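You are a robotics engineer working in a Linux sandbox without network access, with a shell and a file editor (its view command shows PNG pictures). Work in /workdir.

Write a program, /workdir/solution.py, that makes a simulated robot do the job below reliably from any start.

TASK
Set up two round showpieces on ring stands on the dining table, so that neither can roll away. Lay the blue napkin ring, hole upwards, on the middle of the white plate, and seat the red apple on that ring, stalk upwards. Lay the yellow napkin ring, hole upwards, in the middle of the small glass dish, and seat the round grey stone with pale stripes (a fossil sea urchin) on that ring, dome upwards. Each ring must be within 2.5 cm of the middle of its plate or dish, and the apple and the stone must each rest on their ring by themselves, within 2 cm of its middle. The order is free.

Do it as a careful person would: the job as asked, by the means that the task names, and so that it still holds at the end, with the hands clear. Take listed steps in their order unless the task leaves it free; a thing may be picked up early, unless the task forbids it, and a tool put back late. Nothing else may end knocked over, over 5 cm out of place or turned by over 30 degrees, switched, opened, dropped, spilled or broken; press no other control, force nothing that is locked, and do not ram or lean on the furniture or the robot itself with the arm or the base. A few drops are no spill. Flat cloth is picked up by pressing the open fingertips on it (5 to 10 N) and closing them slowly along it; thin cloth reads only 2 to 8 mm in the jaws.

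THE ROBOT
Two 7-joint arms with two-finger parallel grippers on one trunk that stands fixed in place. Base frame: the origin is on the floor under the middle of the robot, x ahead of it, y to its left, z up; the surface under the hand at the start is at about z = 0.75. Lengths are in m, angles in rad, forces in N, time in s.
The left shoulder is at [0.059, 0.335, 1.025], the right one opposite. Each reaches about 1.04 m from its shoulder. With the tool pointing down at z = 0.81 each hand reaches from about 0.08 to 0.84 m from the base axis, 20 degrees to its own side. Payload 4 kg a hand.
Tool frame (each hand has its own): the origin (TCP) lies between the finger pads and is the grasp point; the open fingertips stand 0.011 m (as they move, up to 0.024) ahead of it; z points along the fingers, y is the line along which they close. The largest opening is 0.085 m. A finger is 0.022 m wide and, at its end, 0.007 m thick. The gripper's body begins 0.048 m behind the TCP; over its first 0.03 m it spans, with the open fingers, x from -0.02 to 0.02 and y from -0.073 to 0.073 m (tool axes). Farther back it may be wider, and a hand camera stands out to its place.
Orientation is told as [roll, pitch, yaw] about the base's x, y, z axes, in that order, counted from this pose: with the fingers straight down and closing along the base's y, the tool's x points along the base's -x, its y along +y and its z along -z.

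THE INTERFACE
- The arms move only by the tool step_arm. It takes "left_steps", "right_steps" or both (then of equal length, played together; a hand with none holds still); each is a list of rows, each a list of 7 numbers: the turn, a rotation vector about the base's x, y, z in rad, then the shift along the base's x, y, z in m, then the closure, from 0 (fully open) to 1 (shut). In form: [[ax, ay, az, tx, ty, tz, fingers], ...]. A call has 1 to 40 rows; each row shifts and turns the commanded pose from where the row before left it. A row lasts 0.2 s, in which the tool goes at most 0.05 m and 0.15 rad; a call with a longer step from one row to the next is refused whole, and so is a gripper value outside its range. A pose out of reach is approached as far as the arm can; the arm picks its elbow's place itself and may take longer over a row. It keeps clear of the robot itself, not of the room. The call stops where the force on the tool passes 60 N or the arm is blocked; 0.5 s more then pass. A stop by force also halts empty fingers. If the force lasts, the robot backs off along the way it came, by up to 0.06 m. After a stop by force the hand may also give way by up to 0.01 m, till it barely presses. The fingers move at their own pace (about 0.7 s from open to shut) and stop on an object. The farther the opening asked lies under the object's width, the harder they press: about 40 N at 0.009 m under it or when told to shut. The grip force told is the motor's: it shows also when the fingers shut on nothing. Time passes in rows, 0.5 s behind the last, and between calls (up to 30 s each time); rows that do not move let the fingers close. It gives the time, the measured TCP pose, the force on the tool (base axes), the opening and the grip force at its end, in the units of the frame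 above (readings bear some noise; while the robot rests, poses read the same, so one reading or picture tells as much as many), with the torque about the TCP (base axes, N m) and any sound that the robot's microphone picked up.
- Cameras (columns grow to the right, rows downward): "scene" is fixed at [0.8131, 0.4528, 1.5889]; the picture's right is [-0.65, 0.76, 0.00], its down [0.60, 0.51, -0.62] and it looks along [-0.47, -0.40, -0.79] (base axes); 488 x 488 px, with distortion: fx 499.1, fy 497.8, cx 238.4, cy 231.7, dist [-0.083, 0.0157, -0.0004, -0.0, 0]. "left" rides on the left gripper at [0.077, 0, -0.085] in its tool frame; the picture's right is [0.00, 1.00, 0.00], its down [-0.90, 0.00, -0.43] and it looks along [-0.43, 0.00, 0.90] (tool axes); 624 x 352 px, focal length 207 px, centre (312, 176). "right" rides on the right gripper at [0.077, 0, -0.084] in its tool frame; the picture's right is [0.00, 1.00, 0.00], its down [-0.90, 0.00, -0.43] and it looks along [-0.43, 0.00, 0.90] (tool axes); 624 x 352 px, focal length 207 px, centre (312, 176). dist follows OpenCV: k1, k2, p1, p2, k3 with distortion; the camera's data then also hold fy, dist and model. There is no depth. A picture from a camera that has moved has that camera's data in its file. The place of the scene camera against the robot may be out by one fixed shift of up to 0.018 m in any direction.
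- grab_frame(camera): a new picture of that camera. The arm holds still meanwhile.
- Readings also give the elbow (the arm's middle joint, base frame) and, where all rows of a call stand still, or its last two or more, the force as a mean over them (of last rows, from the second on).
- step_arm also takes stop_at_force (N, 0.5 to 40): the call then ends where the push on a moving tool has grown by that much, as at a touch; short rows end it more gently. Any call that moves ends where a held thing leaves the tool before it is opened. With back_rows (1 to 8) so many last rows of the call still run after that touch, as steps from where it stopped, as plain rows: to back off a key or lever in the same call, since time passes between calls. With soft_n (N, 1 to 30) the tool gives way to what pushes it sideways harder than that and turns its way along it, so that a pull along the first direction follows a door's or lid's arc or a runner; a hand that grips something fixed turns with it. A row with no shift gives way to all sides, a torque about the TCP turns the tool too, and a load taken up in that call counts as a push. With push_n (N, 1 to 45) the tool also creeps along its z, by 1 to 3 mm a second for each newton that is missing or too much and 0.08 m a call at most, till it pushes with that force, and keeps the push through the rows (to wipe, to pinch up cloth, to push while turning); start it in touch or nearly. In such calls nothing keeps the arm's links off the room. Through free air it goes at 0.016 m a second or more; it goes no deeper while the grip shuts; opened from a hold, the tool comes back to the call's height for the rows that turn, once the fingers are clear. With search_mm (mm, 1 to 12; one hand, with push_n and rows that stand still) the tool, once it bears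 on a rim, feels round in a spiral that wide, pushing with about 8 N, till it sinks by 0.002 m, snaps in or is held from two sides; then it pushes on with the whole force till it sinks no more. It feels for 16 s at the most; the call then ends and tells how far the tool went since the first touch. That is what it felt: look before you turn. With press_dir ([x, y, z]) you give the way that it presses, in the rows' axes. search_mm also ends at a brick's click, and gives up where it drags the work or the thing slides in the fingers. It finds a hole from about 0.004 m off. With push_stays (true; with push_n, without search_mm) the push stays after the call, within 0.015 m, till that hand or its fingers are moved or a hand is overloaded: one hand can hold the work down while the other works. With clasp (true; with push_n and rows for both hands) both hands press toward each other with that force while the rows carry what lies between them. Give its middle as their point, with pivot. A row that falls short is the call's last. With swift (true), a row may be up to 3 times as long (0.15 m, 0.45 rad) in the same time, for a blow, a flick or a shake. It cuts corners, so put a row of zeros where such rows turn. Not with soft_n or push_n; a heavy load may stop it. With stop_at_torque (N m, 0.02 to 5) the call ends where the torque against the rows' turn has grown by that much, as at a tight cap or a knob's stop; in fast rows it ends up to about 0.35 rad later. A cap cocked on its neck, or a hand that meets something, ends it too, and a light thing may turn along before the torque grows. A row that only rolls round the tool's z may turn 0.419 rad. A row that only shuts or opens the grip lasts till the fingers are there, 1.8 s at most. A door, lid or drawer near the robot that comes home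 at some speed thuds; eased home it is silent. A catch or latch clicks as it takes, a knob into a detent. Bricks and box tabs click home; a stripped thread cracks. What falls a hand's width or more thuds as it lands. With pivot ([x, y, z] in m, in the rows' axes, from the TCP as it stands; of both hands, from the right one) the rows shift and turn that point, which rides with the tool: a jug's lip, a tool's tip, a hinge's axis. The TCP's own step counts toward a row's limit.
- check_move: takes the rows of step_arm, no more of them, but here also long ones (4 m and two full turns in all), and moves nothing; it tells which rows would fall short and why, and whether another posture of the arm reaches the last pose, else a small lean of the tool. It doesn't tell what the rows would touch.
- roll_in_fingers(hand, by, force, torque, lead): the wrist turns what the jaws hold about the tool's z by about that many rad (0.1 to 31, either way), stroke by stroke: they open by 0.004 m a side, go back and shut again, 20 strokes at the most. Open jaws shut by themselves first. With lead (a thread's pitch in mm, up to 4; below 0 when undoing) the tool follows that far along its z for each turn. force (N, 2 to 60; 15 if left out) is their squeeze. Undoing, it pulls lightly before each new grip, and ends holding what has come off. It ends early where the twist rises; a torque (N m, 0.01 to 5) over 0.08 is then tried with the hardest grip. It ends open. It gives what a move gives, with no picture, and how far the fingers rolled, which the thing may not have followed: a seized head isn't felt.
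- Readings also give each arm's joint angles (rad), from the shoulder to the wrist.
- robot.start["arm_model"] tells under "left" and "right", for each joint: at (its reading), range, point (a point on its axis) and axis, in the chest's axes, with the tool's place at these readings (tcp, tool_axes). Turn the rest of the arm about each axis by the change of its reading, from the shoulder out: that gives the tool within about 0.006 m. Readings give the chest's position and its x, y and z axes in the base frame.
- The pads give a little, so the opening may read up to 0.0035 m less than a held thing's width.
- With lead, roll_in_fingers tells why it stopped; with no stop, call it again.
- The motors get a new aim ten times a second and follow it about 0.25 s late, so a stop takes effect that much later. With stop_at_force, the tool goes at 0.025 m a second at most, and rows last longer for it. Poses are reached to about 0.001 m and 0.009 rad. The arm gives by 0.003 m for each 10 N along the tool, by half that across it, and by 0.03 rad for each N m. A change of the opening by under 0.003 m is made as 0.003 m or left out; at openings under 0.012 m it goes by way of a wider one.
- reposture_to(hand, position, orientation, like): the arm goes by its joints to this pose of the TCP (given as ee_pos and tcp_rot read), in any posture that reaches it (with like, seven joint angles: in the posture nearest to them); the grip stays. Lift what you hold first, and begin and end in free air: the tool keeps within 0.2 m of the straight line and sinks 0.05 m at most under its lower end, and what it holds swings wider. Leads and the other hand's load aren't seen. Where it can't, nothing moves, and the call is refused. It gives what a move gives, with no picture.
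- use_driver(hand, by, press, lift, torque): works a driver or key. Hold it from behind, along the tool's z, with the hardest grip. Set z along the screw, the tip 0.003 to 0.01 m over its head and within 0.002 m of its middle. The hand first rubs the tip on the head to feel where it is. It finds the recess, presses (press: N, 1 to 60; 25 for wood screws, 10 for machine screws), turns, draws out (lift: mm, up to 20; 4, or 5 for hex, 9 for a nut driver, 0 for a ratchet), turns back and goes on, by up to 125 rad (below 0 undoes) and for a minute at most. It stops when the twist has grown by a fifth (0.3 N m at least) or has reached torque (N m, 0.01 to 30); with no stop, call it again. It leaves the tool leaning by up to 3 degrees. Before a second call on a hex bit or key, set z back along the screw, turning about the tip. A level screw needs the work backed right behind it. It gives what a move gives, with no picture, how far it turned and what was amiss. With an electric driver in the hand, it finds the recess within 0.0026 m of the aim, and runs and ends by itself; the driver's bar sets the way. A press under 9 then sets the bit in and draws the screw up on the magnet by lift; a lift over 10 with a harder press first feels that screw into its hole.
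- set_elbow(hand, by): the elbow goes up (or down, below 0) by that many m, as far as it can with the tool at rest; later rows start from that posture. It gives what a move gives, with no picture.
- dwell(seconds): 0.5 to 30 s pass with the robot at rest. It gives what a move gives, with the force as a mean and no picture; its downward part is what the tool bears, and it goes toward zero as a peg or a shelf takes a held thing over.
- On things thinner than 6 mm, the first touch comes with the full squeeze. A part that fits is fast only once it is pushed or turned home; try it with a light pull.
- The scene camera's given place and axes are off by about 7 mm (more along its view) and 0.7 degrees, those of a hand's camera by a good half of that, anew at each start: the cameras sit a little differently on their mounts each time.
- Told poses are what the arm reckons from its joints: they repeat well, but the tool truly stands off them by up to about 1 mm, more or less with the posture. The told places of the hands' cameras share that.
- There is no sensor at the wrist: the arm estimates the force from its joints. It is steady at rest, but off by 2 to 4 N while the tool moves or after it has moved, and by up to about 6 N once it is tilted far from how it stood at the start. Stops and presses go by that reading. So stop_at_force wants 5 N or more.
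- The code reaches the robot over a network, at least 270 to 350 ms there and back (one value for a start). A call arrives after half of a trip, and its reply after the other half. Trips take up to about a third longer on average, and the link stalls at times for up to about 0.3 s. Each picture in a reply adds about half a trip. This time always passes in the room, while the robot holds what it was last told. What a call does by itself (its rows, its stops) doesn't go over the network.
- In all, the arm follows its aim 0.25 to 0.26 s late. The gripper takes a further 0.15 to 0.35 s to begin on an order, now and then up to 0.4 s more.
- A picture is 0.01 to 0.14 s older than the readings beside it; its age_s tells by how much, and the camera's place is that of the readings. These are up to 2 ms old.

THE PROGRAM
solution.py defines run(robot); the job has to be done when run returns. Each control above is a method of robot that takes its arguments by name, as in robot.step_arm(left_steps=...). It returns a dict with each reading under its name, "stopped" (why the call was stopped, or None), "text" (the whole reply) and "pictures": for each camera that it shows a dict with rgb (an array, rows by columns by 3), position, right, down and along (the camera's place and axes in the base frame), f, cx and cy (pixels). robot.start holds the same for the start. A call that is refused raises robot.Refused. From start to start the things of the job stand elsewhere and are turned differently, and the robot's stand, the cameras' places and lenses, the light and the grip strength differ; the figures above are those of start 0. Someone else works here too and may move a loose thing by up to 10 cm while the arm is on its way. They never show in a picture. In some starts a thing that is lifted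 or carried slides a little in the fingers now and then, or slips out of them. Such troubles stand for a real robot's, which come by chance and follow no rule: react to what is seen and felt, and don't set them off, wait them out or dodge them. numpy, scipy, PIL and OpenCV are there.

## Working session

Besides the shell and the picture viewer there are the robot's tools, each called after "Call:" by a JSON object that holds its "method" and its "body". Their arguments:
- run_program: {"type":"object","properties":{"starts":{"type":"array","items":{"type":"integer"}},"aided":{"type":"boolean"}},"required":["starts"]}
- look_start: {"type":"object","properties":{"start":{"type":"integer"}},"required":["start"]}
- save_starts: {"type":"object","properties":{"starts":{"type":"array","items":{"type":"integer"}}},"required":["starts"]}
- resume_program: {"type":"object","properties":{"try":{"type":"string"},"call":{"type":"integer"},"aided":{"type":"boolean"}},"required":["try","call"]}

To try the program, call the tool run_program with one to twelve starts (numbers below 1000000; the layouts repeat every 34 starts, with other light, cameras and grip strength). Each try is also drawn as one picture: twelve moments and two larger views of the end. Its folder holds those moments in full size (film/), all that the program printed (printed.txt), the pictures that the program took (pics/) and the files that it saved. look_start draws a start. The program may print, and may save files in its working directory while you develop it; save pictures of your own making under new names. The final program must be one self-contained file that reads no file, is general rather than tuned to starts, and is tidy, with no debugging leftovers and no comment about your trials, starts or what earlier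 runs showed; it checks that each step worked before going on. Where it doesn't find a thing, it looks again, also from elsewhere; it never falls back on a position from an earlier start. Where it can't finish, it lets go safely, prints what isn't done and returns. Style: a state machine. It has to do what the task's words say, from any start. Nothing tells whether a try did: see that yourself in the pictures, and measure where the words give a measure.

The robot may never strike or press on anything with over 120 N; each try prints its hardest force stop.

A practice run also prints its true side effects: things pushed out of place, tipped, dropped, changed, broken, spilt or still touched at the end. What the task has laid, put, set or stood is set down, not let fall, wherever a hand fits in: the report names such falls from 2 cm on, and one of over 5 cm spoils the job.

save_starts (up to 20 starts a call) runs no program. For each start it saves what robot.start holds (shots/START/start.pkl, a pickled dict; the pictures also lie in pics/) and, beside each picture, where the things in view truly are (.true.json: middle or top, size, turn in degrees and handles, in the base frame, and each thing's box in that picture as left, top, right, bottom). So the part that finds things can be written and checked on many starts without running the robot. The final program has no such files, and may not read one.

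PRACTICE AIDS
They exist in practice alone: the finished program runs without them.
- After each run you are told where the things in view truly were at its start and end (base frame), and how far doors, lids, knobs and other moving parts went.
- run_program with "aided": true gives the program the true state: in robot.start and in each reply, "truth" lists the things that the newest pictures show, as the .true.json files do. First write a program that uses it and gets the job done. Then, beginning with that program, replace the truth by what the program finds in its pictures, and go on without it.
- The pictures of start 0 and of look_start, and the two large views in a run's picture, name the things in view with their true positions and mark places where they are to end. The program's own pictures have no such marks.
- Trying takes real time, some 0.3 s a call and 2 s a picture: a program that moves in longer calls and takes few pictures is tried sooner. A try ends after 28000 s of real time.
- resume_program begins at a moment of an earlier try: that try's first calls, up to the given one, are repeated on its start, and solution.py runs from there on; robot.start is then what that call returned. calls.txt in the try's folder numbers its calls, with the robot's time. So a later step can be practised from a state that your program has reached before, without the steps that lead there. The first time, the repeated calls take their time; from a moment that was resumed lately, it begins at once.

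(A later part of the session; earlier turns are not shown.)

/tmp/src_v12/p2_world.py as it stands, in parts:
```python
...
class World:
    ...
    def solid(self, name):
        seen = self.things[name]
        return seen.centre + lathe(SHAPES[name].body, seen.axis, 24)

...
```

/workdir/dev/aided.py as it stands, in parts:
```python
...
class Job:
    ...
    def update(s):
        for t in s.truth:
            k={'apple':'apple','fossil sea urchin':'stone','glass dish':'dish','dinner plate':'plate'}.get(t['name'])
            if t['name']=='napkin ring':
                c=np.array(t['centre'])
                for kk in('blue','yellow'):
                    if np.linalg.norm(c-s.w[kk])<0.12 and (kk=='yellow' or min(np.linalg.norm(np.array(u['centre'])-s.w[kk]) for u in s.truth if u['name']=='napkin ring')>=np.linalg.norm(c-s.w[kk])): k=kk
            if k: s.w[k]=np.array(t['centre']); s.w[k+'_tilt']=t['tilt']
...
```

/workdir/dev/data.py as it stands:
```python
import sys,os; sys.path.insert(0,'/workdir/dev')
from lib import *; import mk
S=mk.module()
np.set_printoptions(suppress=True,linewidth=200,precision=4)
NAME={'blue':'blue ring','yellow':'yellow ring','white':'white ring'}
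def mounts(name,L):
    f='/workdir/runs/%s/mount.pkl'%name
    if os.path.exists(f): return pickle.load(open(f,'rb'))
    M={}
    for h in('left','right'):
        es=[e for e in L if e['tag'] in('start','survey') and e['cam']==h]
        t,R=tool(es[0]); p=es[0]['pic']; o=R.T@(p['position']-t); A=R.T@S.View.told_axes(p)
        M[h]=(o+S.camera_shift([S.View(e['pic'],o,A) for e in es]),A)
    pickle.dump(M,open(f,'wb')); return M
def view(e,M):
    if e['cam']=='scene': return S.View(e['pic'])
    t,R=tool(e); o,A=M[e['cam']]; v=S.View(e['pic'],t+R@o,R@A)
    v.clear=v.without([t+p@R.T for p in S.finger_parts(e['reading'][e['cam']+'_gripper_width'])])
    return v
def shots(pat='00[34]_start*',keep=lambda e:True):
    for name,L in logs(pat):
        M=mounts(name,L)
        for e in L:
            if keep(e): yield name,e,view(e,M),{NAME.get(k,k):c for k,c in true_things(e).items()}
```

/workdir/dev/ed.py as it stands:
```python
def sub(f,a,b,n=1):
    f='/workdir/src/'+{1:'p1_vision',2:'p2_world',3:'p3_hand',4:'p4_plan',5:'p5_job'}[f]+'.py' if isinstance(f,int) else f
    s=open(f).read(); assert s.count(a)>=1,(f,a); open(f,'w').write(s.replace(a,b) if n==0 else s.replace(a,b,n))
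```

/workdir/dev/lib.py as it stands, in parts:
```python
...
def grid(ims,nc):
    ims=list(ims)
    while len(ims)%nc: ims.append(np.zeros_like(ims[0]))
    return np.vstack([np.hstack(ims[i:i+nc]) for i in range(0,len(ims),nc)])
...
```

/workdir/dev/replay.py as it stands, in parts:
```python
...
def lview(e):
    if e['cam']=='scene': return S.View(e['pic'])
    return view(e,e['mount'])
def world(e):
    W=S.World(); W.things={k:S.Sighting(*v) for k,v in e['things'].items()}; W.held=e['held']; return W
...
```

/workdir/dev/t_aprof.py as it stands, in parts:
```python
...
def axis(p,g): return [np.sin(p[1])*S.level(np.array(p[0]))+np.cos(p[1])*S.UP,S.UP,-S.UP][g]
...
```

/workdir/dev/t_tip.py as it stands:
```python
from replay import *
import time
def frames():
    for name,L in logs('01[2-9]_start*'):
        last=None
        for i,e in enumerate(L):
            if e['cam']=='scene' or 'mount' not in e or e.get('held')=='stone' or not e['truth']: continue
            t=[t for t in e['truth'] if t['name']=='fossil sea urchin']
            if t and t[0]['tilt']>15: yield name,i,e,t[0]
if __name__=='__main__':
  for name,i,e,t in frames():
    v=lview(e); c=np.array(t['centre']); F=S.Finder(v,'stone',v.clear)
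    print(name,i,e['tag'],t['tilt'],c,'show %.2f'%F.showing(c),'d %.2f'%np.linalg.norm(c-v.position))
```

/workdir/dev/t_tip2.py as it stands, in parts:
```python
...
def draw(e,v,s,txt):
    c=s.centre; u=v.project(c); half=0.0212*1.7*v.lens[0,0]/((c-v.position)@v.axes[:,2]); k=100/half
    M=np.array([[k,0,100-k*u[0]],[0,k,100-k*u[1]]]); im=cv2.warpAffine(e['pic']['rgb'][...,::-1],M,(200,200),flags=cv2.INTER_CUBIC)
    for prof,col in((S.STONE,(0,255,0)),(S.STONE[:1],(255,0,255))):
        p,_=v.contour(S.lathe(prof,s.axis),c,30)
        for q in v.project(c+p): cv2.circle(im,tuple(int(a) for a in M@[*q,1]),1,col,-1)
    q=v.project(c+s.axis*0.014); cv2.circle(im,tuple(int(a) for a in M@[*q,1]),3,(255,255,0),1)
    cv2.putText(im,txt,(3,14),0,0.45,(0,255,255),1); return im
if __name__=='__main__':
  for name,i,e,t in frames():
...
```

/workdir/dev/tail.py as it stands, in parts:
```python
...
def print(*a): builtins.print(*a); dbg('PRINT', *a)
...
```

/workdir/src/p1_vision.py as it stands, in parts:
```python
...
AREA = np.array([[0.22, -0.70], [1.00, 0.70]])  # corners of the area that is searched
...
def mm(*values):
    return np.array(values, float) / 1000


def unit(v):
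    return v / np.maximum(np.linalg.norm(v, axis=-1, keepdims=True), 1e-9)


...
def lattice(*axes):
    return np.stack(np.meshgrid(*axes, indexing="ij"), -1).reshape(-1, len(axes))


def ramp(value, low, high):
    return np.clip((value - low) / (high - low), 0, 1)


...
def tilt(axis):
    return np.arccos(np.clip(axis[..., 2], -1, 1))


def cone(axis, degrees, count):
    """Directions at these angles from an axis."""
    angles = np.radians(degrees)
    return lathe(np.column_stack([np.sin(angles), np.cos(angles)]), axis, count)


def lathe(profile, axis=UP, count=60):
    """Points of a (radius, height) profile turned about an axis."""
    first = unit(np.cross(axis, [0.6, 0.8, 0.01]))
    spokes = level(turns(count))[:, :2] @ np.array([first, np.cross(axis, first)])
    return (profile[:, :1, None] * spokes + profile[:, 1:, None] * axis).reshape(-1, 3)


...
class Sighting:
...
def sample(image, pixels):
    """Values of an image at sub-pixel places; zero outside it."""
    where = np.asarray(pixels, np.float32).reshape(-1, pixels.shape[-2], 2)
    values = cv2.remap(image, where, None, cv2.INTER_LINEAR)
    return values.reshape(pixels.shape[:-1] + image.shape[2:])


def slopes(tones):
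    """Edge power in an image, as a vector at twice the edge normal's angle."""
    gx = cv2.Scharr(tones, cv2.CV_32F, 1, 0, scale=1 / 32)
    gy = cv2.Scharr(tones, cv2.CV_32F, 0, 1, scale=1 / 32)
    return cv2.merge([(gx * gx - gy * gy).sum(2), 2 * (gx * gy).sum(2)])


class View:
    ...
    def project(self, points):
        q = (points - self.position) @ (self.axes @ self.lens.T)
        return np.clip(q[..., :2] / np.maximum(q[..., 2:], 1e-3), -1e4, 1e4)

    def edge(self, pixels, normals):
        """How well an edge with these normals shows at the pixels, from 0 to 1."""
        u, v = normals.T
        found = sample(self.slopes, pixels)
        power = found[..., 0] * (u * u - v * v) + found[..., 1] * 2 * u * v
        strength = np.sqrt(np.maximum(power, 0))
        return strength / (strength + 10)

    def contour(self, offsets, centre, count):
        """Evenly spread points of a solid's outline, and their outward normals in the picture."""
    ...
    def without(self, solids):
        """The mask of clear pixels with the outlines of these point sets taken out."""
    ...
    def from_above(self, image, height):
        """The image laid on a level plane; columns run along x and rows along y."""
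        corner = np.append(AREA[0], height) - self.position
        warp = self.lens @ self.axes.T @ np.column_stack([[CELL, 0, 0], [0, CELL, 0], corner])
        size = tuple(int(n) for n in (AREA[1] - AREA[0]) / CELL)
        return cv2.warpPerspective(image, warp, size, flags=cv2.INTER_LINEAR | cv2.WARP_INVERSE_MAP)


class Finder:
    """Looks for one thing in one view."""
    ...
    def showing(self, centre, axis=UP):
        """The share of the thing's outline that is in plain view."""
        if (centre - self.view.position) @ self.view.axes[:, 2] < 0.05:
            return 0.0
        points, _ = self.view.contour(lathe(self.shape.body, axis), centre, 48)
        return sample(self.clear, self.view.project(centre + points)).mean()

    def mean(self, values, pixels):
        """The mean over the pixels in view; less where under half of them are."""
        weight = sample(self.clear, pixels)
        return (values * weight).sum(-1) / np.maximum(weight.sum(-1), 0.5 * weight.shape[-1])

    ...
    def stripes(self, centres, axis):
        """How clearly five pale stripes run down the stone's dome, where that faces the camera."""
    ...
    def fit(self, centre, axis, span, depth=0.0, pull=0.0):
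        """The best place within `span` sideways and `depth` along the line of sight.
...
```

View /workdir/dev/m1.png

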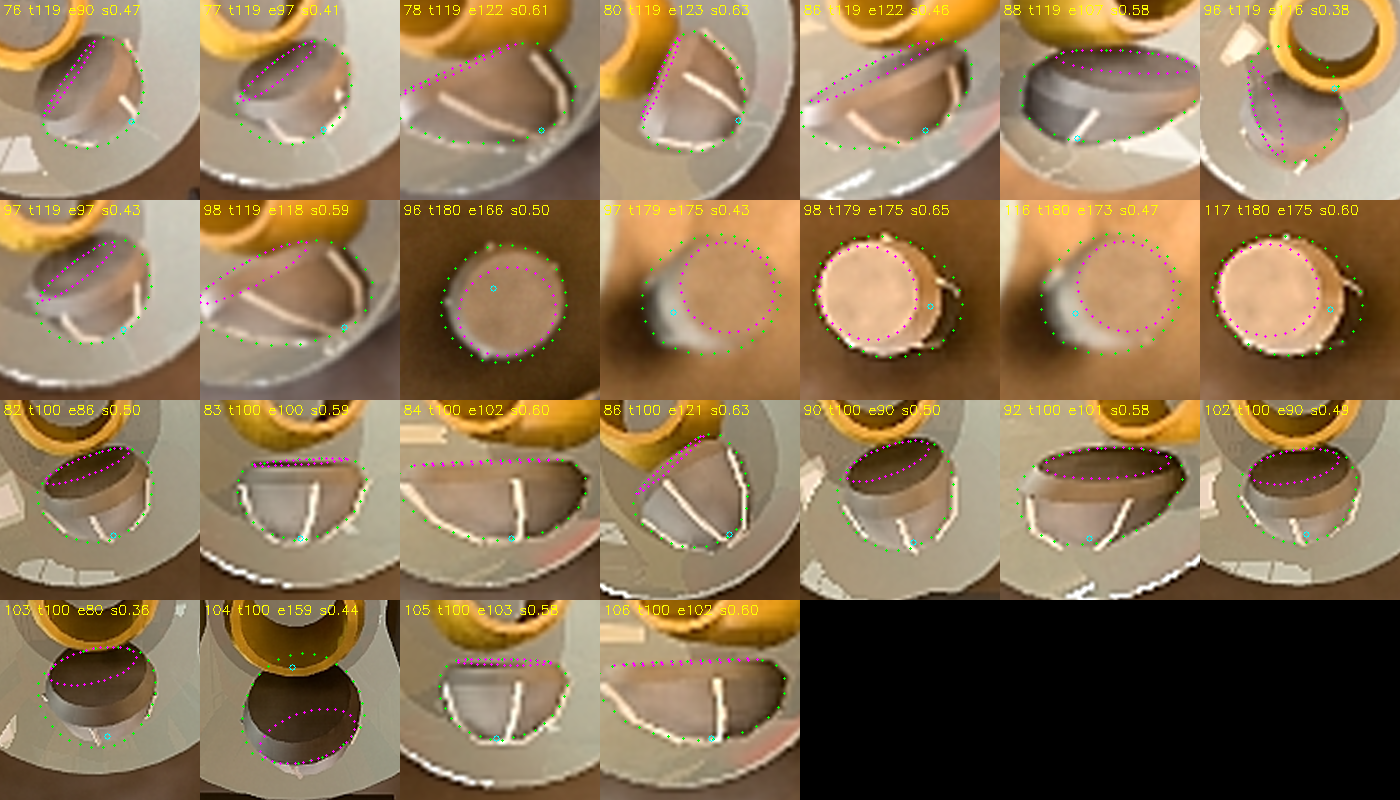

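```bash
cd /workdir && cat > dev/t_sprof.py <<'EOF'
from t_tip2 import *
from scipy.optimize import minimize
use={('012_start8',i):(100,-177) for i in(82,83,86,90,92,102,103,104,84)}; use.update({('012_start11',i):(119,-145) for i in(76,77,80,88,78)}); use.update({('012_start13',i):(180,0) for i in(96,98,97)})
FR=[]
for name,i,e,t in frames():
    if (name,i) in use:
        v=lview(e); a,b=np.radians(use[name,i]); FR.append([e,v,np.array(t['centre']),np.array([np.sin(a)*np.cos(b),np.sin(a)*np.sin(b),np.cos(a)]),i]); 
        if i==82: print(t)
def sc(v,c,ax,prof):
    out=0
    pts,n=v.contour(S.lathe(prof,ax),c,80); out=v.edge(v.project(c+pts),n).mean()
    if ax@S.unit(c-v.position)>0.1:
        pts,n=v.contour(S.lathe(prof[:1],ax),c,60); out+=0.7*v.edge(v.project(c+pts),n).mean()
    return out
prof=S.mm((18.5,-13.5),(21,-8),(20.5,-2),(18.5,3),(15,8),(10,12),(3,14))
def fitpose(f,prof,span):
    e,v,c,ax,i=f; best=(-1,c)
    for it in range(2):
        st=np.linspace(-span,span,5)
        c=max((c+d for d in S.lattice(st,st,[0])),key=lambda c:sc(v,c,ax,prof)); span/=2.5
    f[2]=c
for f in FR:
    fitpose(f,prof,0.006)
for rnd in range(3):
    for f in FR: fitpose(f,prof,0.002)
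    for k in range(len(prof)):
        for j in (0,1):
            if j==1 and k>1 : continue
            def tot(d):
                p=prof.copy(); p[k,j]+=d; return sum(sc(f[1],f[2],f[3],p) for f in FR)
            ds=np.arange(-4,5)*0.0004; prof[k,j]+=max(ds,key=tot)
    print((prof*1000).round(1).tolist(),sum(sc(f[1],f[2],f[3],prof) for f in FR))
S.STONE=prof
cv2.imwrite('/workdir/dev/m1.png',grid([cv2.resize(draw(e,v,S.Sighting(c,ax),str(i)),None,fx=1.2,fy=1.2) for e,v,c,ax,i in FR],6))
EOF
python3 dev/t_sprof.py
```

```text
{'name': 'fossil sea urchin', 'centre': [0.619, 0.135, 0.773], 'size': [0.042, 0.042, 0.027], 'yaw': 94.0, 'tilt': 100, 'foot_top_z': [0.747, 0.799]}
[[17.7, -13.5], [21.0, -7.2], [18.9, -2.0], [17.3, 3.0], [14.2, 8.0], [8.4, 12.0], [3.8, 14.0]] 14.017361338431108
[[17.7, -13.5], [21.0, -7.2], [17.3, -2.0], [17.3, 3.0], [13.8, 8.0], [8.4, 12.0], [3.8, 14.0]] 14.23981002334783
[[17.7, -13.5], [21.0, -7.2], [15.7, -2.0], [17.3, 3.0], [13.8, 8.0], [8.4, 12.0], [3.8, 14.0]] 14.24885063027522
```

View /workdir/dev/m1.png

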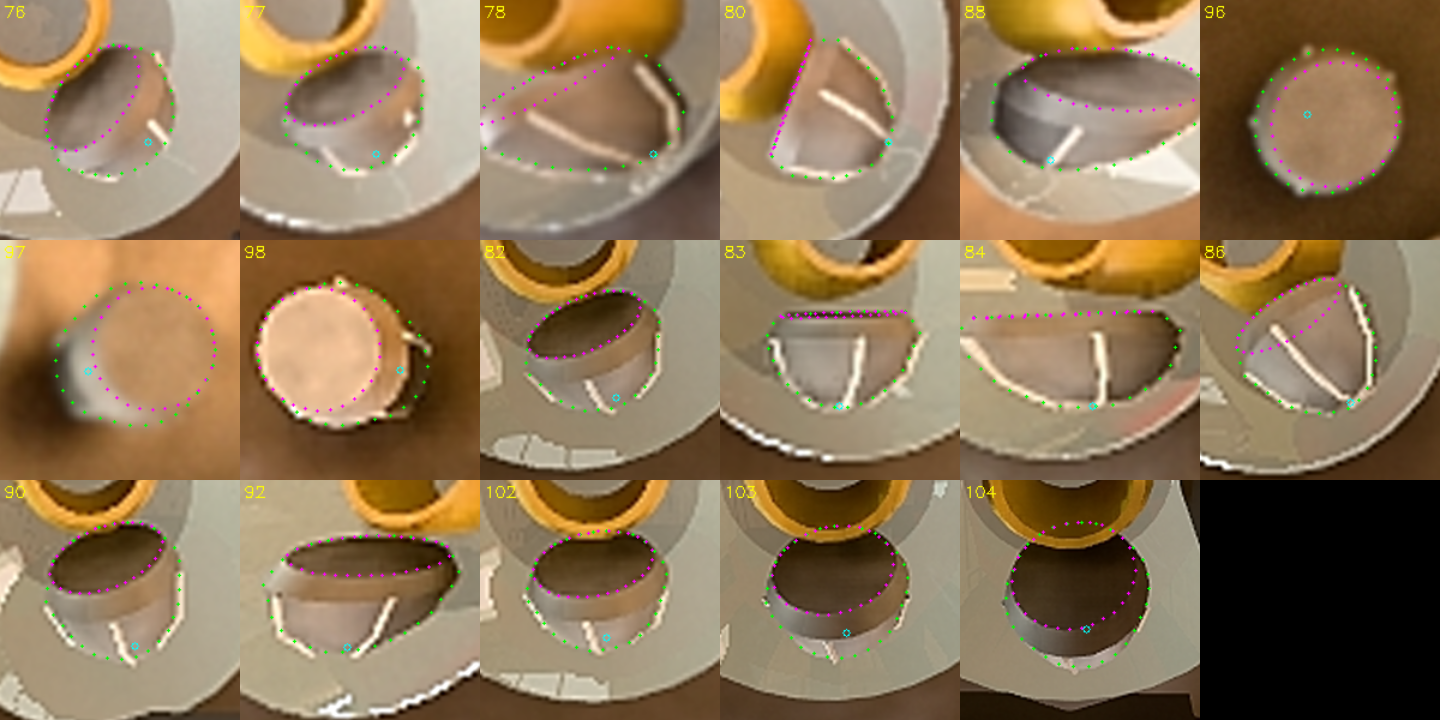

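```bash
cd /workdir && cat > /tmp/e2.py <<'EOF'
import sys; sys.path.insert(0,'/workdir/dev')
from ed import sub
sub(1,'STONE = mm((16, -13.5), (20, -11), (21.2, -6), (20.1, 0), (17, 6), (11.5, 11), (4, 14))','STONE = mm((17.8, -13.5), (21.1, -7), (18, 3), (14, 8), (8.5, 12), (3.5, 14))')
sub(1,'STONE_STRIPED = mm((20.7, -1.5), (19.3, 1.5), (17.5, 4.5), (14.5, 8), (11, 11), (8, 12.5))','STONE_STRIPED = mm((20, -2), (18.8, 1.5), (17.5, 4.5), (14.5, 8), (11, 11), (8, 12.5))')
sub(1,'waist=-0.006','waist=-0.007')
EOF
python3 /tmp/e2.py && cat > dev/t_tip3.py <<'EOF'
from t_tip2 import *
TR={'012_start8':(100,-177),'012_start11':(119,-145),'012_start13':(180,0)}
AX=np.vstack([S.cone(S.UP,[a],n) for a,n in((0,1),(22,7),(45,12),(67,15),(90,16),(112,15),(135,12),(157,7),(180,1))])
FR=[]
for name,i,e,t in frames():
    v=lview(e); c=np.array(t['centre'])
    if S.Finder(v,'stone',v.clear).showing(c)>0.9 and (name,i)!=('012_start11',96):
        a,b=np.radians(TR[name]); FR.append((name,i,e,v,c,np.array([np.sin(a)*np.cos(b),np.sin(a)*np.sin(b),np.cos(a)])))
def mk(lo,hi,gain,r0,r1,wedge):
    def scores(self,centres,axis):
        view,middle=self.view,centres.mean(0)
        pts,n=view.contour(S.lathe(self.shape.body,axis),middle,56); px=view.project(centres[:,None]+pts); edge=self.mean(view.edge(px,n),px)
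        u=S.ramp(axis@S.unit(middle-view.position),lo,hi)
        look=(1-u)*self.stripes(centres,axis) if u<1 else 0
        if u:
            pts,n=view.contour(S.lathe(self.shape.body[:1],axis),middle,40); px=view.project(centres[:,None]+pts)
            inside=S.sample(view.slopes,view.project(centres[:,None]+S.lathe(S.STONE_BASE,axis,16))); rough=np.sqrt(np.linalg.norm(inside,axis=-1)).mean(-1)
            look=look+u*gain*self.mean(view.edge(px,n),px)*S.ramp(rough,r0,r1)
        return np.sqrt(edge*np.maximum(look,0.01))
    return scores
if __name__=='__main__':
  for par in((0.1,0.7,1,14,2,0),(0.1,0.7,1.5,14,2,0),(0.1,0.9,1.5,20,4,0),(0.0,1.0,2,20,4,0),(0.2,0.9,2,14,2,0)):
    S.Finder.scores=mk(*par); out=[]; sc=[]
    for name,i,e,v,c,ax in FR:
        F=S.Finder(v,'stone',v.clear)
        b=max((F.fit(c,a,0.006) for a in AX),key=lambda s:s.score)
        for sp in(10,5): b=max([b]+[F.fit(b.centre,a,0.003,0.005) for a in S.cone(b.axis,[sp],8)],key=lambda s:s.score)
        out.append(np.degrees(np.arccos(np.clip(b.axis@ax,-1,1)))); sc.append(b.score)
    print(par,np.round(out).astype(int),'mean %.1f'%np.mean(out)); print('      ',np.round(sc,2))
EOF
python3 dev/t_tip3.py
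```

```text
(0.1, 0.7, 1, 14, 2, 0) [29 16  2  6 90 15 19  2  7 10  5  5  5  7  4  1 21  7  6 10  4 93  4  4] mean 15.5
       [0.47 0.44 0.63 0.66 0.55 0.58 0.46 0.61 0.62 0.44 0.68 0.48 0.66 0.52 0.61 0.62 0.64 0.51 0.61 0.51 0.44 0.48 0.59 0.62]
(0.1, 0.7, 1.5, 14, 2, 0) [19 95  2  6 90  8 17  2  7 10  5  5  5  7  4  1 21  4  2  4  4 89  4  4] mean 17.1
       [0.47 0.44 0.63 0.66 0.55 0.59 0.45 0.61 0.76 0.54 0.84 0.58 0.81 0.53 0.61 0.62 0.64 0.56 0.66 0.57 0.54 0.58 0.59 0.62]
(0.1, 0.9, 1.5, 20, 4, 0) [  5  11   2   6 101   8   5   2   7  18  22  28  23   0   4   1  23   2   2   2  20  88   4  15] mean 16.5
       [0.54 0.51 0.63 0.66 0.51 0.65 0.54 0.61 0.76 0.57 0.84 0.59 0.82 0.63 0.61 0.62 0.64 0.63 0.68 0.64 0.5  0.58 0.6  0.58]
(0.0, 1.0, 2, 20, 4, 0) [  5  79   2   2  97   2   2  81   5  30  22  37  23   6 108 101   9   0   2   2  26  88  99 101] mean 38.7
       [0.58 0.54 0.63 0.65 0.55 0.69 0.58 0.62 0.85 0.64 0.93 0.68 0.91 0.65 0.57 0.62 0.66 0.68 0.73 0.7  0.56 0.64 0.57 0.66]
(0.2, 0.9, 2, 14, 2, 0) [12 13 15  6 99  8 16  2  7 18 19 16 19  0  4 15 26  2  2  2 26 85  7  6] mean 17.6
       [0.52 0.5  0.64 0.66 0.5  0.65 0.52 0.61 0.88 0.61 0.94 0.66 0.93 0.61 0.61 0.6  0.65 0.61 0.68 0.63 0.52 0.64 0.61 0.61]
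```

```bash
cd /workdir && cat > dev/t_tip4.py <<'EOF'
from t_tip3 import *
def mk(lo,hi,gain,r0,r1,k,f0,f1):
    def scores(self,centres,axis):
        view,middle=self.view,centres.mean(0); towards=S.unit(view.position-middle)
        pts,n=view.contour(S.lathe(self.shape.body,axis),middle,56); px=view.project(centres[:,None]+pts); edge=self.mean(view.edge(px,n),px)
        points = S.lathe(S.STONE_STRIPED, axis)
        facing = S.ramp(S.unit(points - self.shape.waist * axis) @ towards, f0, f1)
        pixels = view.project(centres[:, None] + points)
        shade = S.sample(view.shade, pixels).reshape(len(centres), -1, 60)
        rise = shade - np.maximum(np.roll(shade, 4, -1), np.roll(shade, -4, -1))
        rise = np.tanh(rise / 0.15).reshape(len(centres), -1) * S.sample(self.clear, pixels) * facing
        look=(rise.reshape(len(centres), -1, 12).sum(1) / (facing.reshape(-1, 12).sum(0) + k)).max(-1)
        u=S.ramp(-axis@towards,lo,hi)
        if u:
            pts,n=view.contour(S.lathe(self.shape.body[:1],axis),middle,40); px=view.project(centres[:,None]+pts)
            inside=S.sample(view.slopes,view.project(centres[:,None]+S.lathe(S.STONE_BASE,axis,16))); rough=np.sqrt(np.linalg.norm(inside,axis=-1)).mean(-1)
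            look=look+u*gain*self.mean(view.edge(px,n),px)*S.ramp(rough,r0,r1)
        return np.sqrt(edge*np.maximum(look,0.01))
    return scores
for par in((0.1,0.7,1,14,2,2,0.1,0.5),(0.1,0.7,1.5,14,2,2,0.1,0.5),(0.1,0.7,1.5,20,4,2,0.1,0.5),(0.1,0.7,1.5,14,2,2,-0.1,0.3),(0.1,0.7,1.5,14,2,4,-0.1,0.3),(0.1,0.5,1.3,20,2,3,0,0.3)):
    S.Finder.scores=mk(*par); out=[]; sc=[]
    for name,i,e,v,c,ax in FR:
        F=S.Finder(v,'stone',v.clear)
        b=max((F.fit(c,a,0.006) for a in AX),key=lambda s:s.score)
        for sp in(10,5): b=max([b]+[F.fit(b.centre,a,0.003,0.005) for a in S.cone(b.axis,[sp],8)],key=lambda s:s.score)
        out.append(np.degrees(np.arccos(np.clip(b.axis@ax,-1,1)))); sc.append(b.score)
    print(par,np.round(out).astype(int),'mean %.1f'%np.mean(out)); print('      ',np.round(sc,2))
EOF
python3 dev/t_tip4.py
```

```text
(0.1, 0.7, 1, 14, 2, 2, 0.1, 0.5) [  5   7  15   6  39   5   2   2  51  14   5   7   5   0   4 120  23   0   3   2  93  85  21  99] mean 25.5
       [0.59 0.54 0.61 0.63 0.48 0.68 0.6  0.58 0.72 0.6  0.91 0.64 0.83 0.66 0.59 0.62 0.63 0.65 0.7  0.68 0.52 0.69 0.62 0.67]
(0.1, 0.7, 1.5, 14, 2, 2, 0.1, 0.5) [  2   2  15   6  39   2   2   2  14  10   5   7   5   0 116 127  23   0   6   2   4  85 104  99] mean 28.2
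       [0.63 0.56 0.61 0.63 0.5  0.72 0.62 0.58 0.82 0.67 1.02 0.72 0.95 0.7  0.63 0.67 0.63 0.69 0.73 0.74 0.69 0.77 0.62 0.73]
(0.1, 0.7, 1.5, 20, 4, 2, 0.1, 0.5) [  2   2  56   6 101   2   4 107  14  10   5  48   5   4 104 122  26   0   6   0   4  85 109 120] mean 39.1
       [0.69 0.64 0.65 0.63 0.66 0.77 0.69 0.71 0.82 0.67 1.02 0.66 0.95 0.76 0.66 0.72 0.65 0.76 0.78 0.81 0.76 0.77 0.67 0.72]
(0.1, 0.7, 1.5, 14, 2, 2, -0.1, 0.3) [  2  92  67   3 102   2   8  82  20   7   0  10   5   4 108  96 124   4   6   0  60  69 104  96] mean 44.6
       [0.64 0.56 0.65 0.6  0.59 0.7  0.62 0.63 0.92 0.66 1.07 0.73 0.97 0.7  0.64 0.73 0.6  0.67 0.72 0.76 0.58 0.69 0.65 0.77]
(0.1, 0.7, 1.5, 14, 2, 4, -0.1, 0.3) [  2  94  67   3 102   2   3  82  20   7   0   7   5   4 106  96  26   0   6   0   4  85 104  96] mean 38.4
       [0.59 0.52 0.6  0.56 0.54 0.66 0.57 0.59 0.86 0.62 1.02 0.69 0.93 0.65 0.6  0.69 0.59 0.64 0.68 0.71 0.68 0.73 0.6  0.72]
(0.1, 0.5, 1.3, 20, 2, 3, 0, 0.3) [  5   2  15   3 101   2   4 105  20  11   5  10   5   0 104 124  26   0   6   0   4  85 109  99] mean 35.2
       [0.67 0.63 0.59 0.59 0.6  0.79 0.68 0.64 0.82 0.62 0.99 0.69 0.9  0.77 0.63 0.66 0.63 0.76 0.79 0.8  0.72 0.76 0.63 0.74]
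```

```bash
cd /workdir && cat > dev/t_tip4.py <<'EOF'
from t_tip3 import *
DISC=S.mm((3,-13.5),(7,-13.5),(10.5,-13.5),(13.5,-13.5))
def mk(lo,hi,gain,r0,r1,k,f0,f1,inner):
    def scores(self,centres,axis):
        view,middle=self.view,centres.mean(0); towards=S.unit(view.position-middle)
        pts,n=view.contour(S.lathe(self.shape.body,axis),middle,56); px=view.project(centres[:,None]+pts); edge=self.mean(view.edge(px,n),px)
        points = S.lathe(S.STONE_STRIPED, axis)
        facing = S.ramp(S.unit(points - self.shape.waist * axis) @ towards, f0, f1)
        pixels = view.project(centres[:, None] + points)
        shade = S.sample(view.shade, pixels).reshape(len(centres), -1, 60)
        rise = shade - np.maximum(np.roll(shade, 4, -1), np.roll(shade, -4, -1))
        rise = np.tanh(rise / 0.15).reshape(len(centres), -1) * S.sample(self.clear, pixels) * facing
        look=(rise.reshape(len(centres), -1, 12).sum(1) / (facing.reshape(-1, 12).sum(0) + k)).max(-1)
        u=S.ramp(-axis@towards,lo,hi)
        if u:
            pts,n=view.contour(S.lathe(self.shape.body[:1],axis),middle,40); px=view.project(centres[:,None]+pts)
            ed=view.edge(px,n)
            if inner:
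                near=(pts-(pts@axis)[:,None]*axis)@towards>0; ed,px=ed[:,near],px[:,near]
            inside=S.sample(view.slopes,view.project(centres[:,None]+S.lathe(DISC,axis,24))); rough=np.sqrt(np.linalg.norm(inside,axis=-1).mean(-1))
            look=look+u*gain*self.mean(ed,px)*S.ramp(rough,r0,r1)
        return np.sqrt(edge*np.maximum(look,0.01))
    return scores
if __name__=='__main__':
  for par in((0.1,0.7,1.5,14,2,2,0.1,0.5,0),(0.1,0.7,1.5,14,2,2,0.1,0.5,1),(0.1,0.7,1.5,10,3,2,0.1,0.5,1),(0.1,0.7,1.2,12,3,2,0.1,0.5,1),(0.3,0.7,1.5,12,3,2,0.1,0.5,1),(0.1,0.7,1.5,12,3,4,0.2,0.5,1)):
    S.Finder.scores=mk(*par); out=[]; sc=[]
    for name,i,e,v,c,ax in FR:
        F=S.Finder(v,'stone',v.clear)
        b=max((F.fit(c,a,0.006) for a in AX),key=lambda s:s.score)
        for sp in(10,5): b=max([b]+[F.fit(b.centre,a,0.003,0.005) for a in S.cone(b.axis,[sp],8)],key=lambda s:s.score)
        out.append(np.degrees(np.arccos(np.clip(b.axis@ax,-1,1)))); sc.append(b.score)
    print(par,np.round(out).astype(int),'mean %.1f'%np.mean(out)); print('      ',np.round(sc,2))
EOF
python3 dev/t_tip4.py
```

```text
(0.1, 0.7, 1.5, 14, 2, 2, 0.1, 0.5, 0) [  5  11  15   6  84   5   2   2  14  10   5   7   5   0 111  98  23   0   2   4   4  85  17  99] mean 25.5
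       [0.59 0.53 0.62 0.63 0.51 0.68 0.58 0.58 0.82 0.67 1.02 0.72 0.95 0.68 0.59 0.68 0.63 0.66 0.72 0.69 0.62 0.75 0.63 0.69]
(0.1, 0.7, 1.5, 14, 2, 2, 0.1, 0.5, 1) [  5  11  15   6 101   5   8   2  15  12   5   7   5   0 104  99  23   0   2   4   4  85 104  99] mean 30.1
       [0.58 0.53 0.62 0.63 0.51 0.67 0.57 0.58 0.77 0.7  0.96 0.73 0.86 0.67 0.6  0.7  0.62 0.65 0.71 0.69 0.62 0.62 0.61 0.71]
(0.1, 0.7, 1.5, 10, 3, 2, 0.1, 0.5, 1) [12 11 15  6 84  8  8  2 15 14  5  7  5  0  4 99 23  0  1  4  7 85 13 99] mean 22.0
       [0.55 0.53 0.61 0.63 0.5  0.63 0.57 0.58 0.77 0.7  0.96 0.73 0.86 0.6  0.58 0.67 0.62 0.58 0.67 0.63 0.58 0.62 0.58 0.68]
(0.1, 0.7, 1.2, 12, 3, 2, 0.1, 0.5, 1) [ 5 11 15  6 70  8  8  2 19 12  5  7  5  0  4 99 23  0  2  4  7 85 17 99] mean 21.4
       [0.55 0.53 0.61 0.63 0.49 0.63 0.57 0.58 0.71 0.66 0.9  0.68 0.81 0.63 0.58 0.66 0.62 0.61 0.69 0.65 0.57 0.61 0.6  0.68]
(0.3, 0.7, 1.5, 12, 3, 2, 0.1, 0.5, 1) [  5  11  15   6 101   8   8   2  15  14   5   7   5   0 104  99  26   0   3 109   7  85 104  99] mean 34.9
       [0.55 0.53 0.61 0.63 0.5  0.63 0.57 0.58 0.77 0.69 0.96 0.73 0.86 0.62 0.59 0.69 0.62 0.6  0.64 0.56 0.59 0.62 0.59 0.7 ]
(0.1, 0.7, 1.5, 12, 3, 4, 0.2, 0.5, 1) [  8  11   2   5  76   8  11   2  14  14   5  10   5   2 111  99   9   4   1   4   7  81  13  94] mean 24.7
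       [0.49 0.47 0.57 0.59 0.45 0.57 0.51 0.54 0.76 0.65 0.87 0.67 0.79 0.58 0.53 0.63 0.6  0.56 0.63 0.6  0.55 0.55 0.53 0.64]
```

```bash
cd /workdir && cat > dev/t_tip5.py <<'EOF'
from t_tip4 import *
S.Finder.scores=mk(0.1,0.7,1.2,12,3,2,0.1,0.5,0); ims=[]
for name,i,e,v,c,ax in FR:
    F=S.Finder(v,'stone',v.clear)
    b=max((F.fit(c,a,0.006) for a in AX),key=lambda s:s.score)
    for sp in(10,5): b=max([b]+[F.fit(b.centre,a,0.003,0.005) for a in S.cone(b.axis,[sp],8)],key=lambda s:s.score)
    err=np.degrees(np.arccos(np.clip(b.axis@ax,-1,1)))
    if err>20:
        g=F.fit(c,ax,0.004)
        ims+=[cv2.resize(draw(e,v,b,'%d best %.2f t%.0f'%(i,b.score,np.degrees(S.tilt(b.axis)))),None,fx=1.5,fy=1.5),cv2.resize(draw(e,v,g,'true %.2f'%g.score),None,fx=1.5,fy=1.5)]
cv2.imwrite('/workdir/dev/m1.png',grid(ims,4))
EOF
python3 dev/t_tip5.py
```

```text
(no output)
```

View /workdir/dev/m1.png

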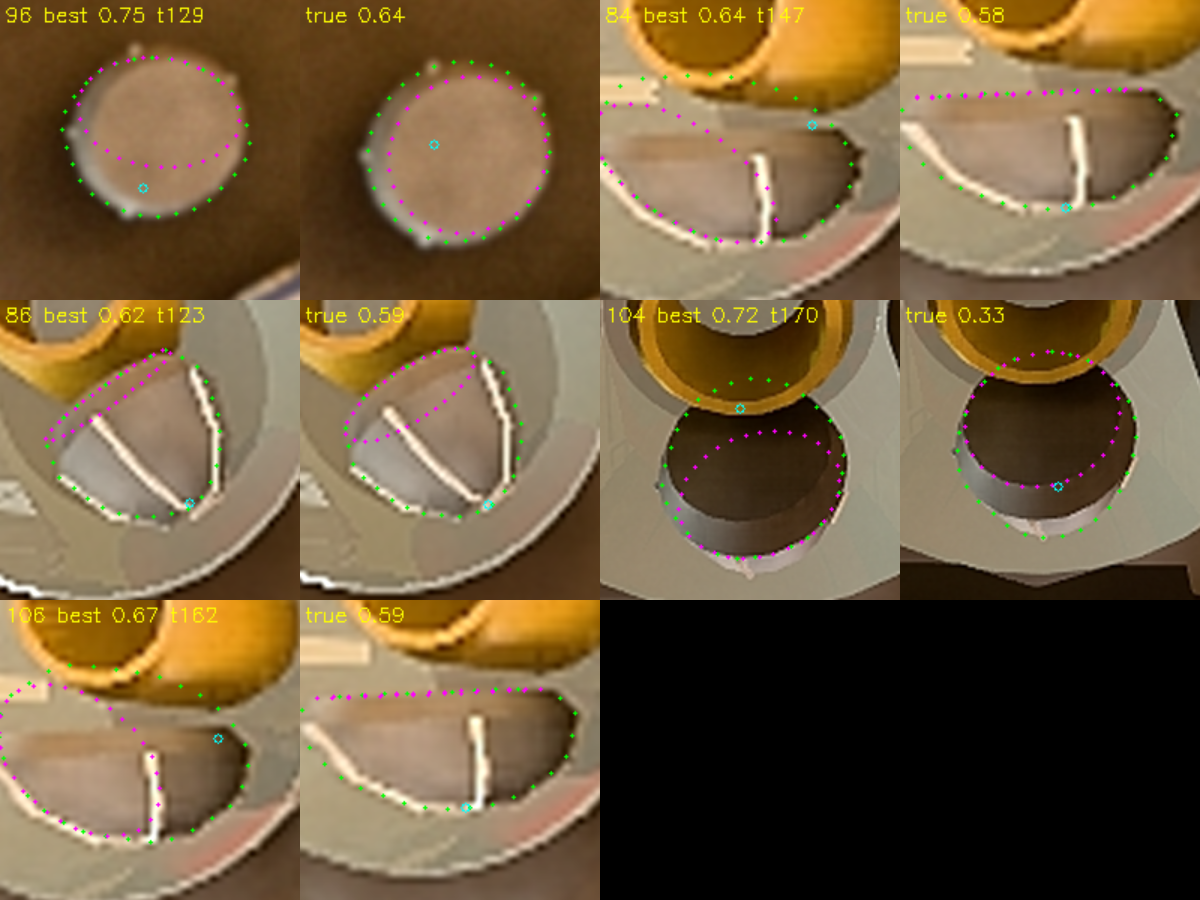

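```bash
cd /workdir && cat > dev/t_tip6.py <<'EOF'
from t_tip3 import *
from data import S
def resp(v,clear,kind,rim,width,hz):
    height=S.TABLE+hz; cl=v.from_above(clear,height); reach=19
    y,x=np.mgrid[-reach:reach+1,-reach:reach+1]*S.CELL; radius,angle=np.hypot(x,y),np.arctan2(y,x)
    match=lambda layer,weight,wave=1: cv2.filter2D(layer*cl,-1,weight*wave/weight.sum())
    found=S.slopes(v.from_above(v.tones,height)); st=np.sqrt(np.linalg.norm(found,axis=2,keepdims=True))+1e-3
    a,b=cv2.split(found/(st*(st+10))); band=np.exp(-((radius-rim)/width)**2)
    return match(a,band,np.cos(2*angle))+match(b,band,np.sin(2*angle)),height
for rim,width,hz in((0.02,0.003,0.02),(0.019,0.004,0.02),(0.018,0.005,0.02)):
    out=[]
    for name,i,e,v,c,ax in FR:
        W=world(e); clear=v.without([W.solid(k) for k in('mug','apple','blue ring','yellow ring','white ring') if k in W.things])
        r,h=resp(v,clear,0,rim,width,hz)
        pk=(r>=cv2.dilate(r,np.ones((11,11))))&(r>0.03); ro,co=np.nonzero(pk); o=np.argsort(-r[ro,co])
        P=S.AREA[0]+S.CELL*np.c_[co[o],ro[o]]; cc=v.position+(c-v.position)*(h-v.position[2])/(c[2]-v.position[2])
        d=np.linalg.norm(P-cc[:2],axis=1); k=np.nonzero(d<0.012)[0]
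        out.append('%d/%.0f'%(k[0],d[k[0]]*1000) if len(k) else '-')
    print(rim,width,' '.join(out))
print([i for n,i,*_ in FR])
EOF
python3 dev/t_tip6.py
```

```text
0.02 0.003 9/5 11/5 0/1 12/5 0/3 - 8/6 - 0/3 0/8 - 0/7 - 6/4 - - 17/8 0/4 10/9 1/4 0/5 0/6 - -
0.019 0.004 25/5 20/5 0/2 13/5 0/1 - 14/5 0/7 0/3 0/8 - 0/9 - 23/4 - - 22/6 3/4 4/9 1/10 0/5 0/5 - -
0.018 0.005 40/5 33/4 0/4 15/4 0/3 - 28/5 0/6 0/3 0/8 - 0/12 - - - - 29/6 10/6 2/9 1/10 0/3 0/7 - -
[76, 77, 78, 80, 86, 88, 97, 98, 96, 97, 98, 116, 117, 82, 83, 84, 86, 90, 92, 102, 103, 104, 105, 106]
```

```bash
cd /workdir && cat > dev/t_tip6.py <<'EOF'
from t_tip3 import *
def resp(v,clear,kind,lo,hi):
    height=S.TABLE+0.025; cl=v.from_above(clear,height); reach=19
    y,x=np.mgrid[-reach:reach+1,-reach:reach+1]*S.CELL; radius,angle=np.hypot(x,y),np.arctan2(y,x)
    match=lambda layer,weight,wave=1: cv2.filter2D(layer*cl,-1,weight*wave/weight.sum())
    lines=S.ramp(cv2.morphologyEx(v.from_above(v.shade,height),cv2.MORPH_TOPHAT,np.ones((5,5))),lo,hi)
    found=S.slopes(v.from_above(v.tones,height)); st=np.sqrt(np.linalg.norm(found,axis=2,keepdims=True))+1e-3
    a,b=cv2.split(found/(st*(st+10))); band=np.exp(-((radius-0.02)/0.003)**2)
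    rnd=match(a,band,np.cos(2*angle))+match(b,band,np.sin(2*angle))
    en=(st/(st+10))[...,0]
    if kind==0: r=match(lines,radius<0.021)
    if kind==1: r=match(lines,radius<0.021)-match(lines,(radius>0.024)&(radius<0.032))
    if kind==2: r=match(en,radius<0.022)-match(en,(radius>0.025)&(radius<0.032))
    if kind==3: r=rnd+match(lines,radius<0.021)
    if kind==4: r=rnd+match(en,radius<0.022)-match(en,(radius>0.025)&(radius<0.032))
    if kind==5:
        t=v.from_above(v.tones,height); r=sum((match(t[...,k],radius<0.017)/np.maximum(match(1,radius<0.017),.3)-match(t[...,k],(radius>0.023)&(radius<0.03))/np.maximum(match(1,(radius>0.023)&(radius<0.03)),.3))**2 for k in range(3))**.5/100*(cv2.erode(cl,np.ones((9,9)))>.5)
    return r,height
for kind,lo,hi in((0,.03,.2),(0,.15,.4),(1,.15,.4),(2,0,1),(3,.15,.4),(4,0,1),(5,0,1)):
    out=[]
    for name,i,e,v,c,ax in FR:
        W=world(e); clear=v.without([W.solid(k) for k in('mug','apple','blue ring','yellow ring','white ring') if k in W.things])
        r,h=resp(v,clear,kind,lo,hi)
        pk=(r>=cv2.dilate(r,np.ones((11,11))))&(r>0.03); ro,co=np.nonzero(pk); o=np.argsort(-r[ro,co])
        P=S.AREA[0]+S.CELL*np.c_[co[o],ro[o]]; cc=v.position+(c-v.position)*(h-v.position[2])/(c[2]-v.position[2])
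        d=np.linalg.norm(P-cc[:2],axis=1); k=np.nonzero(d<0.014)[0]
        out.append('%d/%.0f'%(k[0],d[k[0]]*1000) if len(k) else '-')
    print(kind,lo,' '.join(out))
print([i for n,i,*_ in FR])
EOF
python3 dev/t_tip6.py
```

```text
0 0.03 10/2 18/5 0/10 8/10 0/3 - - 0/12 7/1 28/5 12/3 25/5 20/8 - 14/11 2/14 15/6 14/4 3/11 - 4/5 16/8 17/12 4/14
0 0.15 - - 0/12 76/8 - - - 0/14 145/4 32/7 139/10 36/9 - - 175/12 - 25/6 - 134/14 - - - 47/13 -
1 0.15 - - 0/12 55/8 1/7 13/13 - 0/14 99/4 35/7 147/10 49/4 - - 223/13 - 15/8 - - - - - - -
2 0 14/1 1/2 - 26/13 0/3 19/10 1/4 - 8/2 - 29/13 - 37/11 9/5 5/8 17/14 42/8 0/3 0/9 0/4 0/2 0/4 5/7 -
3 0.15 10/5 15/5 0/7 7/5 0/3 - 14/5 0/9 0/3 0/8 0/13 0/9 0/11 7/4 10/14 5/14 10/8 2/4 - 1/4 0/6 0/4 35/6 8/14
4 0 3/5 0/5 2/7 4/8 0/3 - 0/5 0/9 0/2 2/8 0/13 2/7 0/11 2/4 0/7 8/14 5/8 0/4 0/9 0/4 0/4 0/4 0/6 6/14
5 0 - 45/8 11/1 - 3/6 - 49/5 9/3 0/2 13/4 0/13 12/3 0/11 - 24/13 23/13 33/14 3/8 1/9 3/9 0/8 0/4 - 22/9
[76, 77, 78, 80, 86, 88, 97, 98, 96, 97, 98, 116, 117, 82, 83, 84, 86, 90, 92, 102, 103, 104, 105, 106]
```

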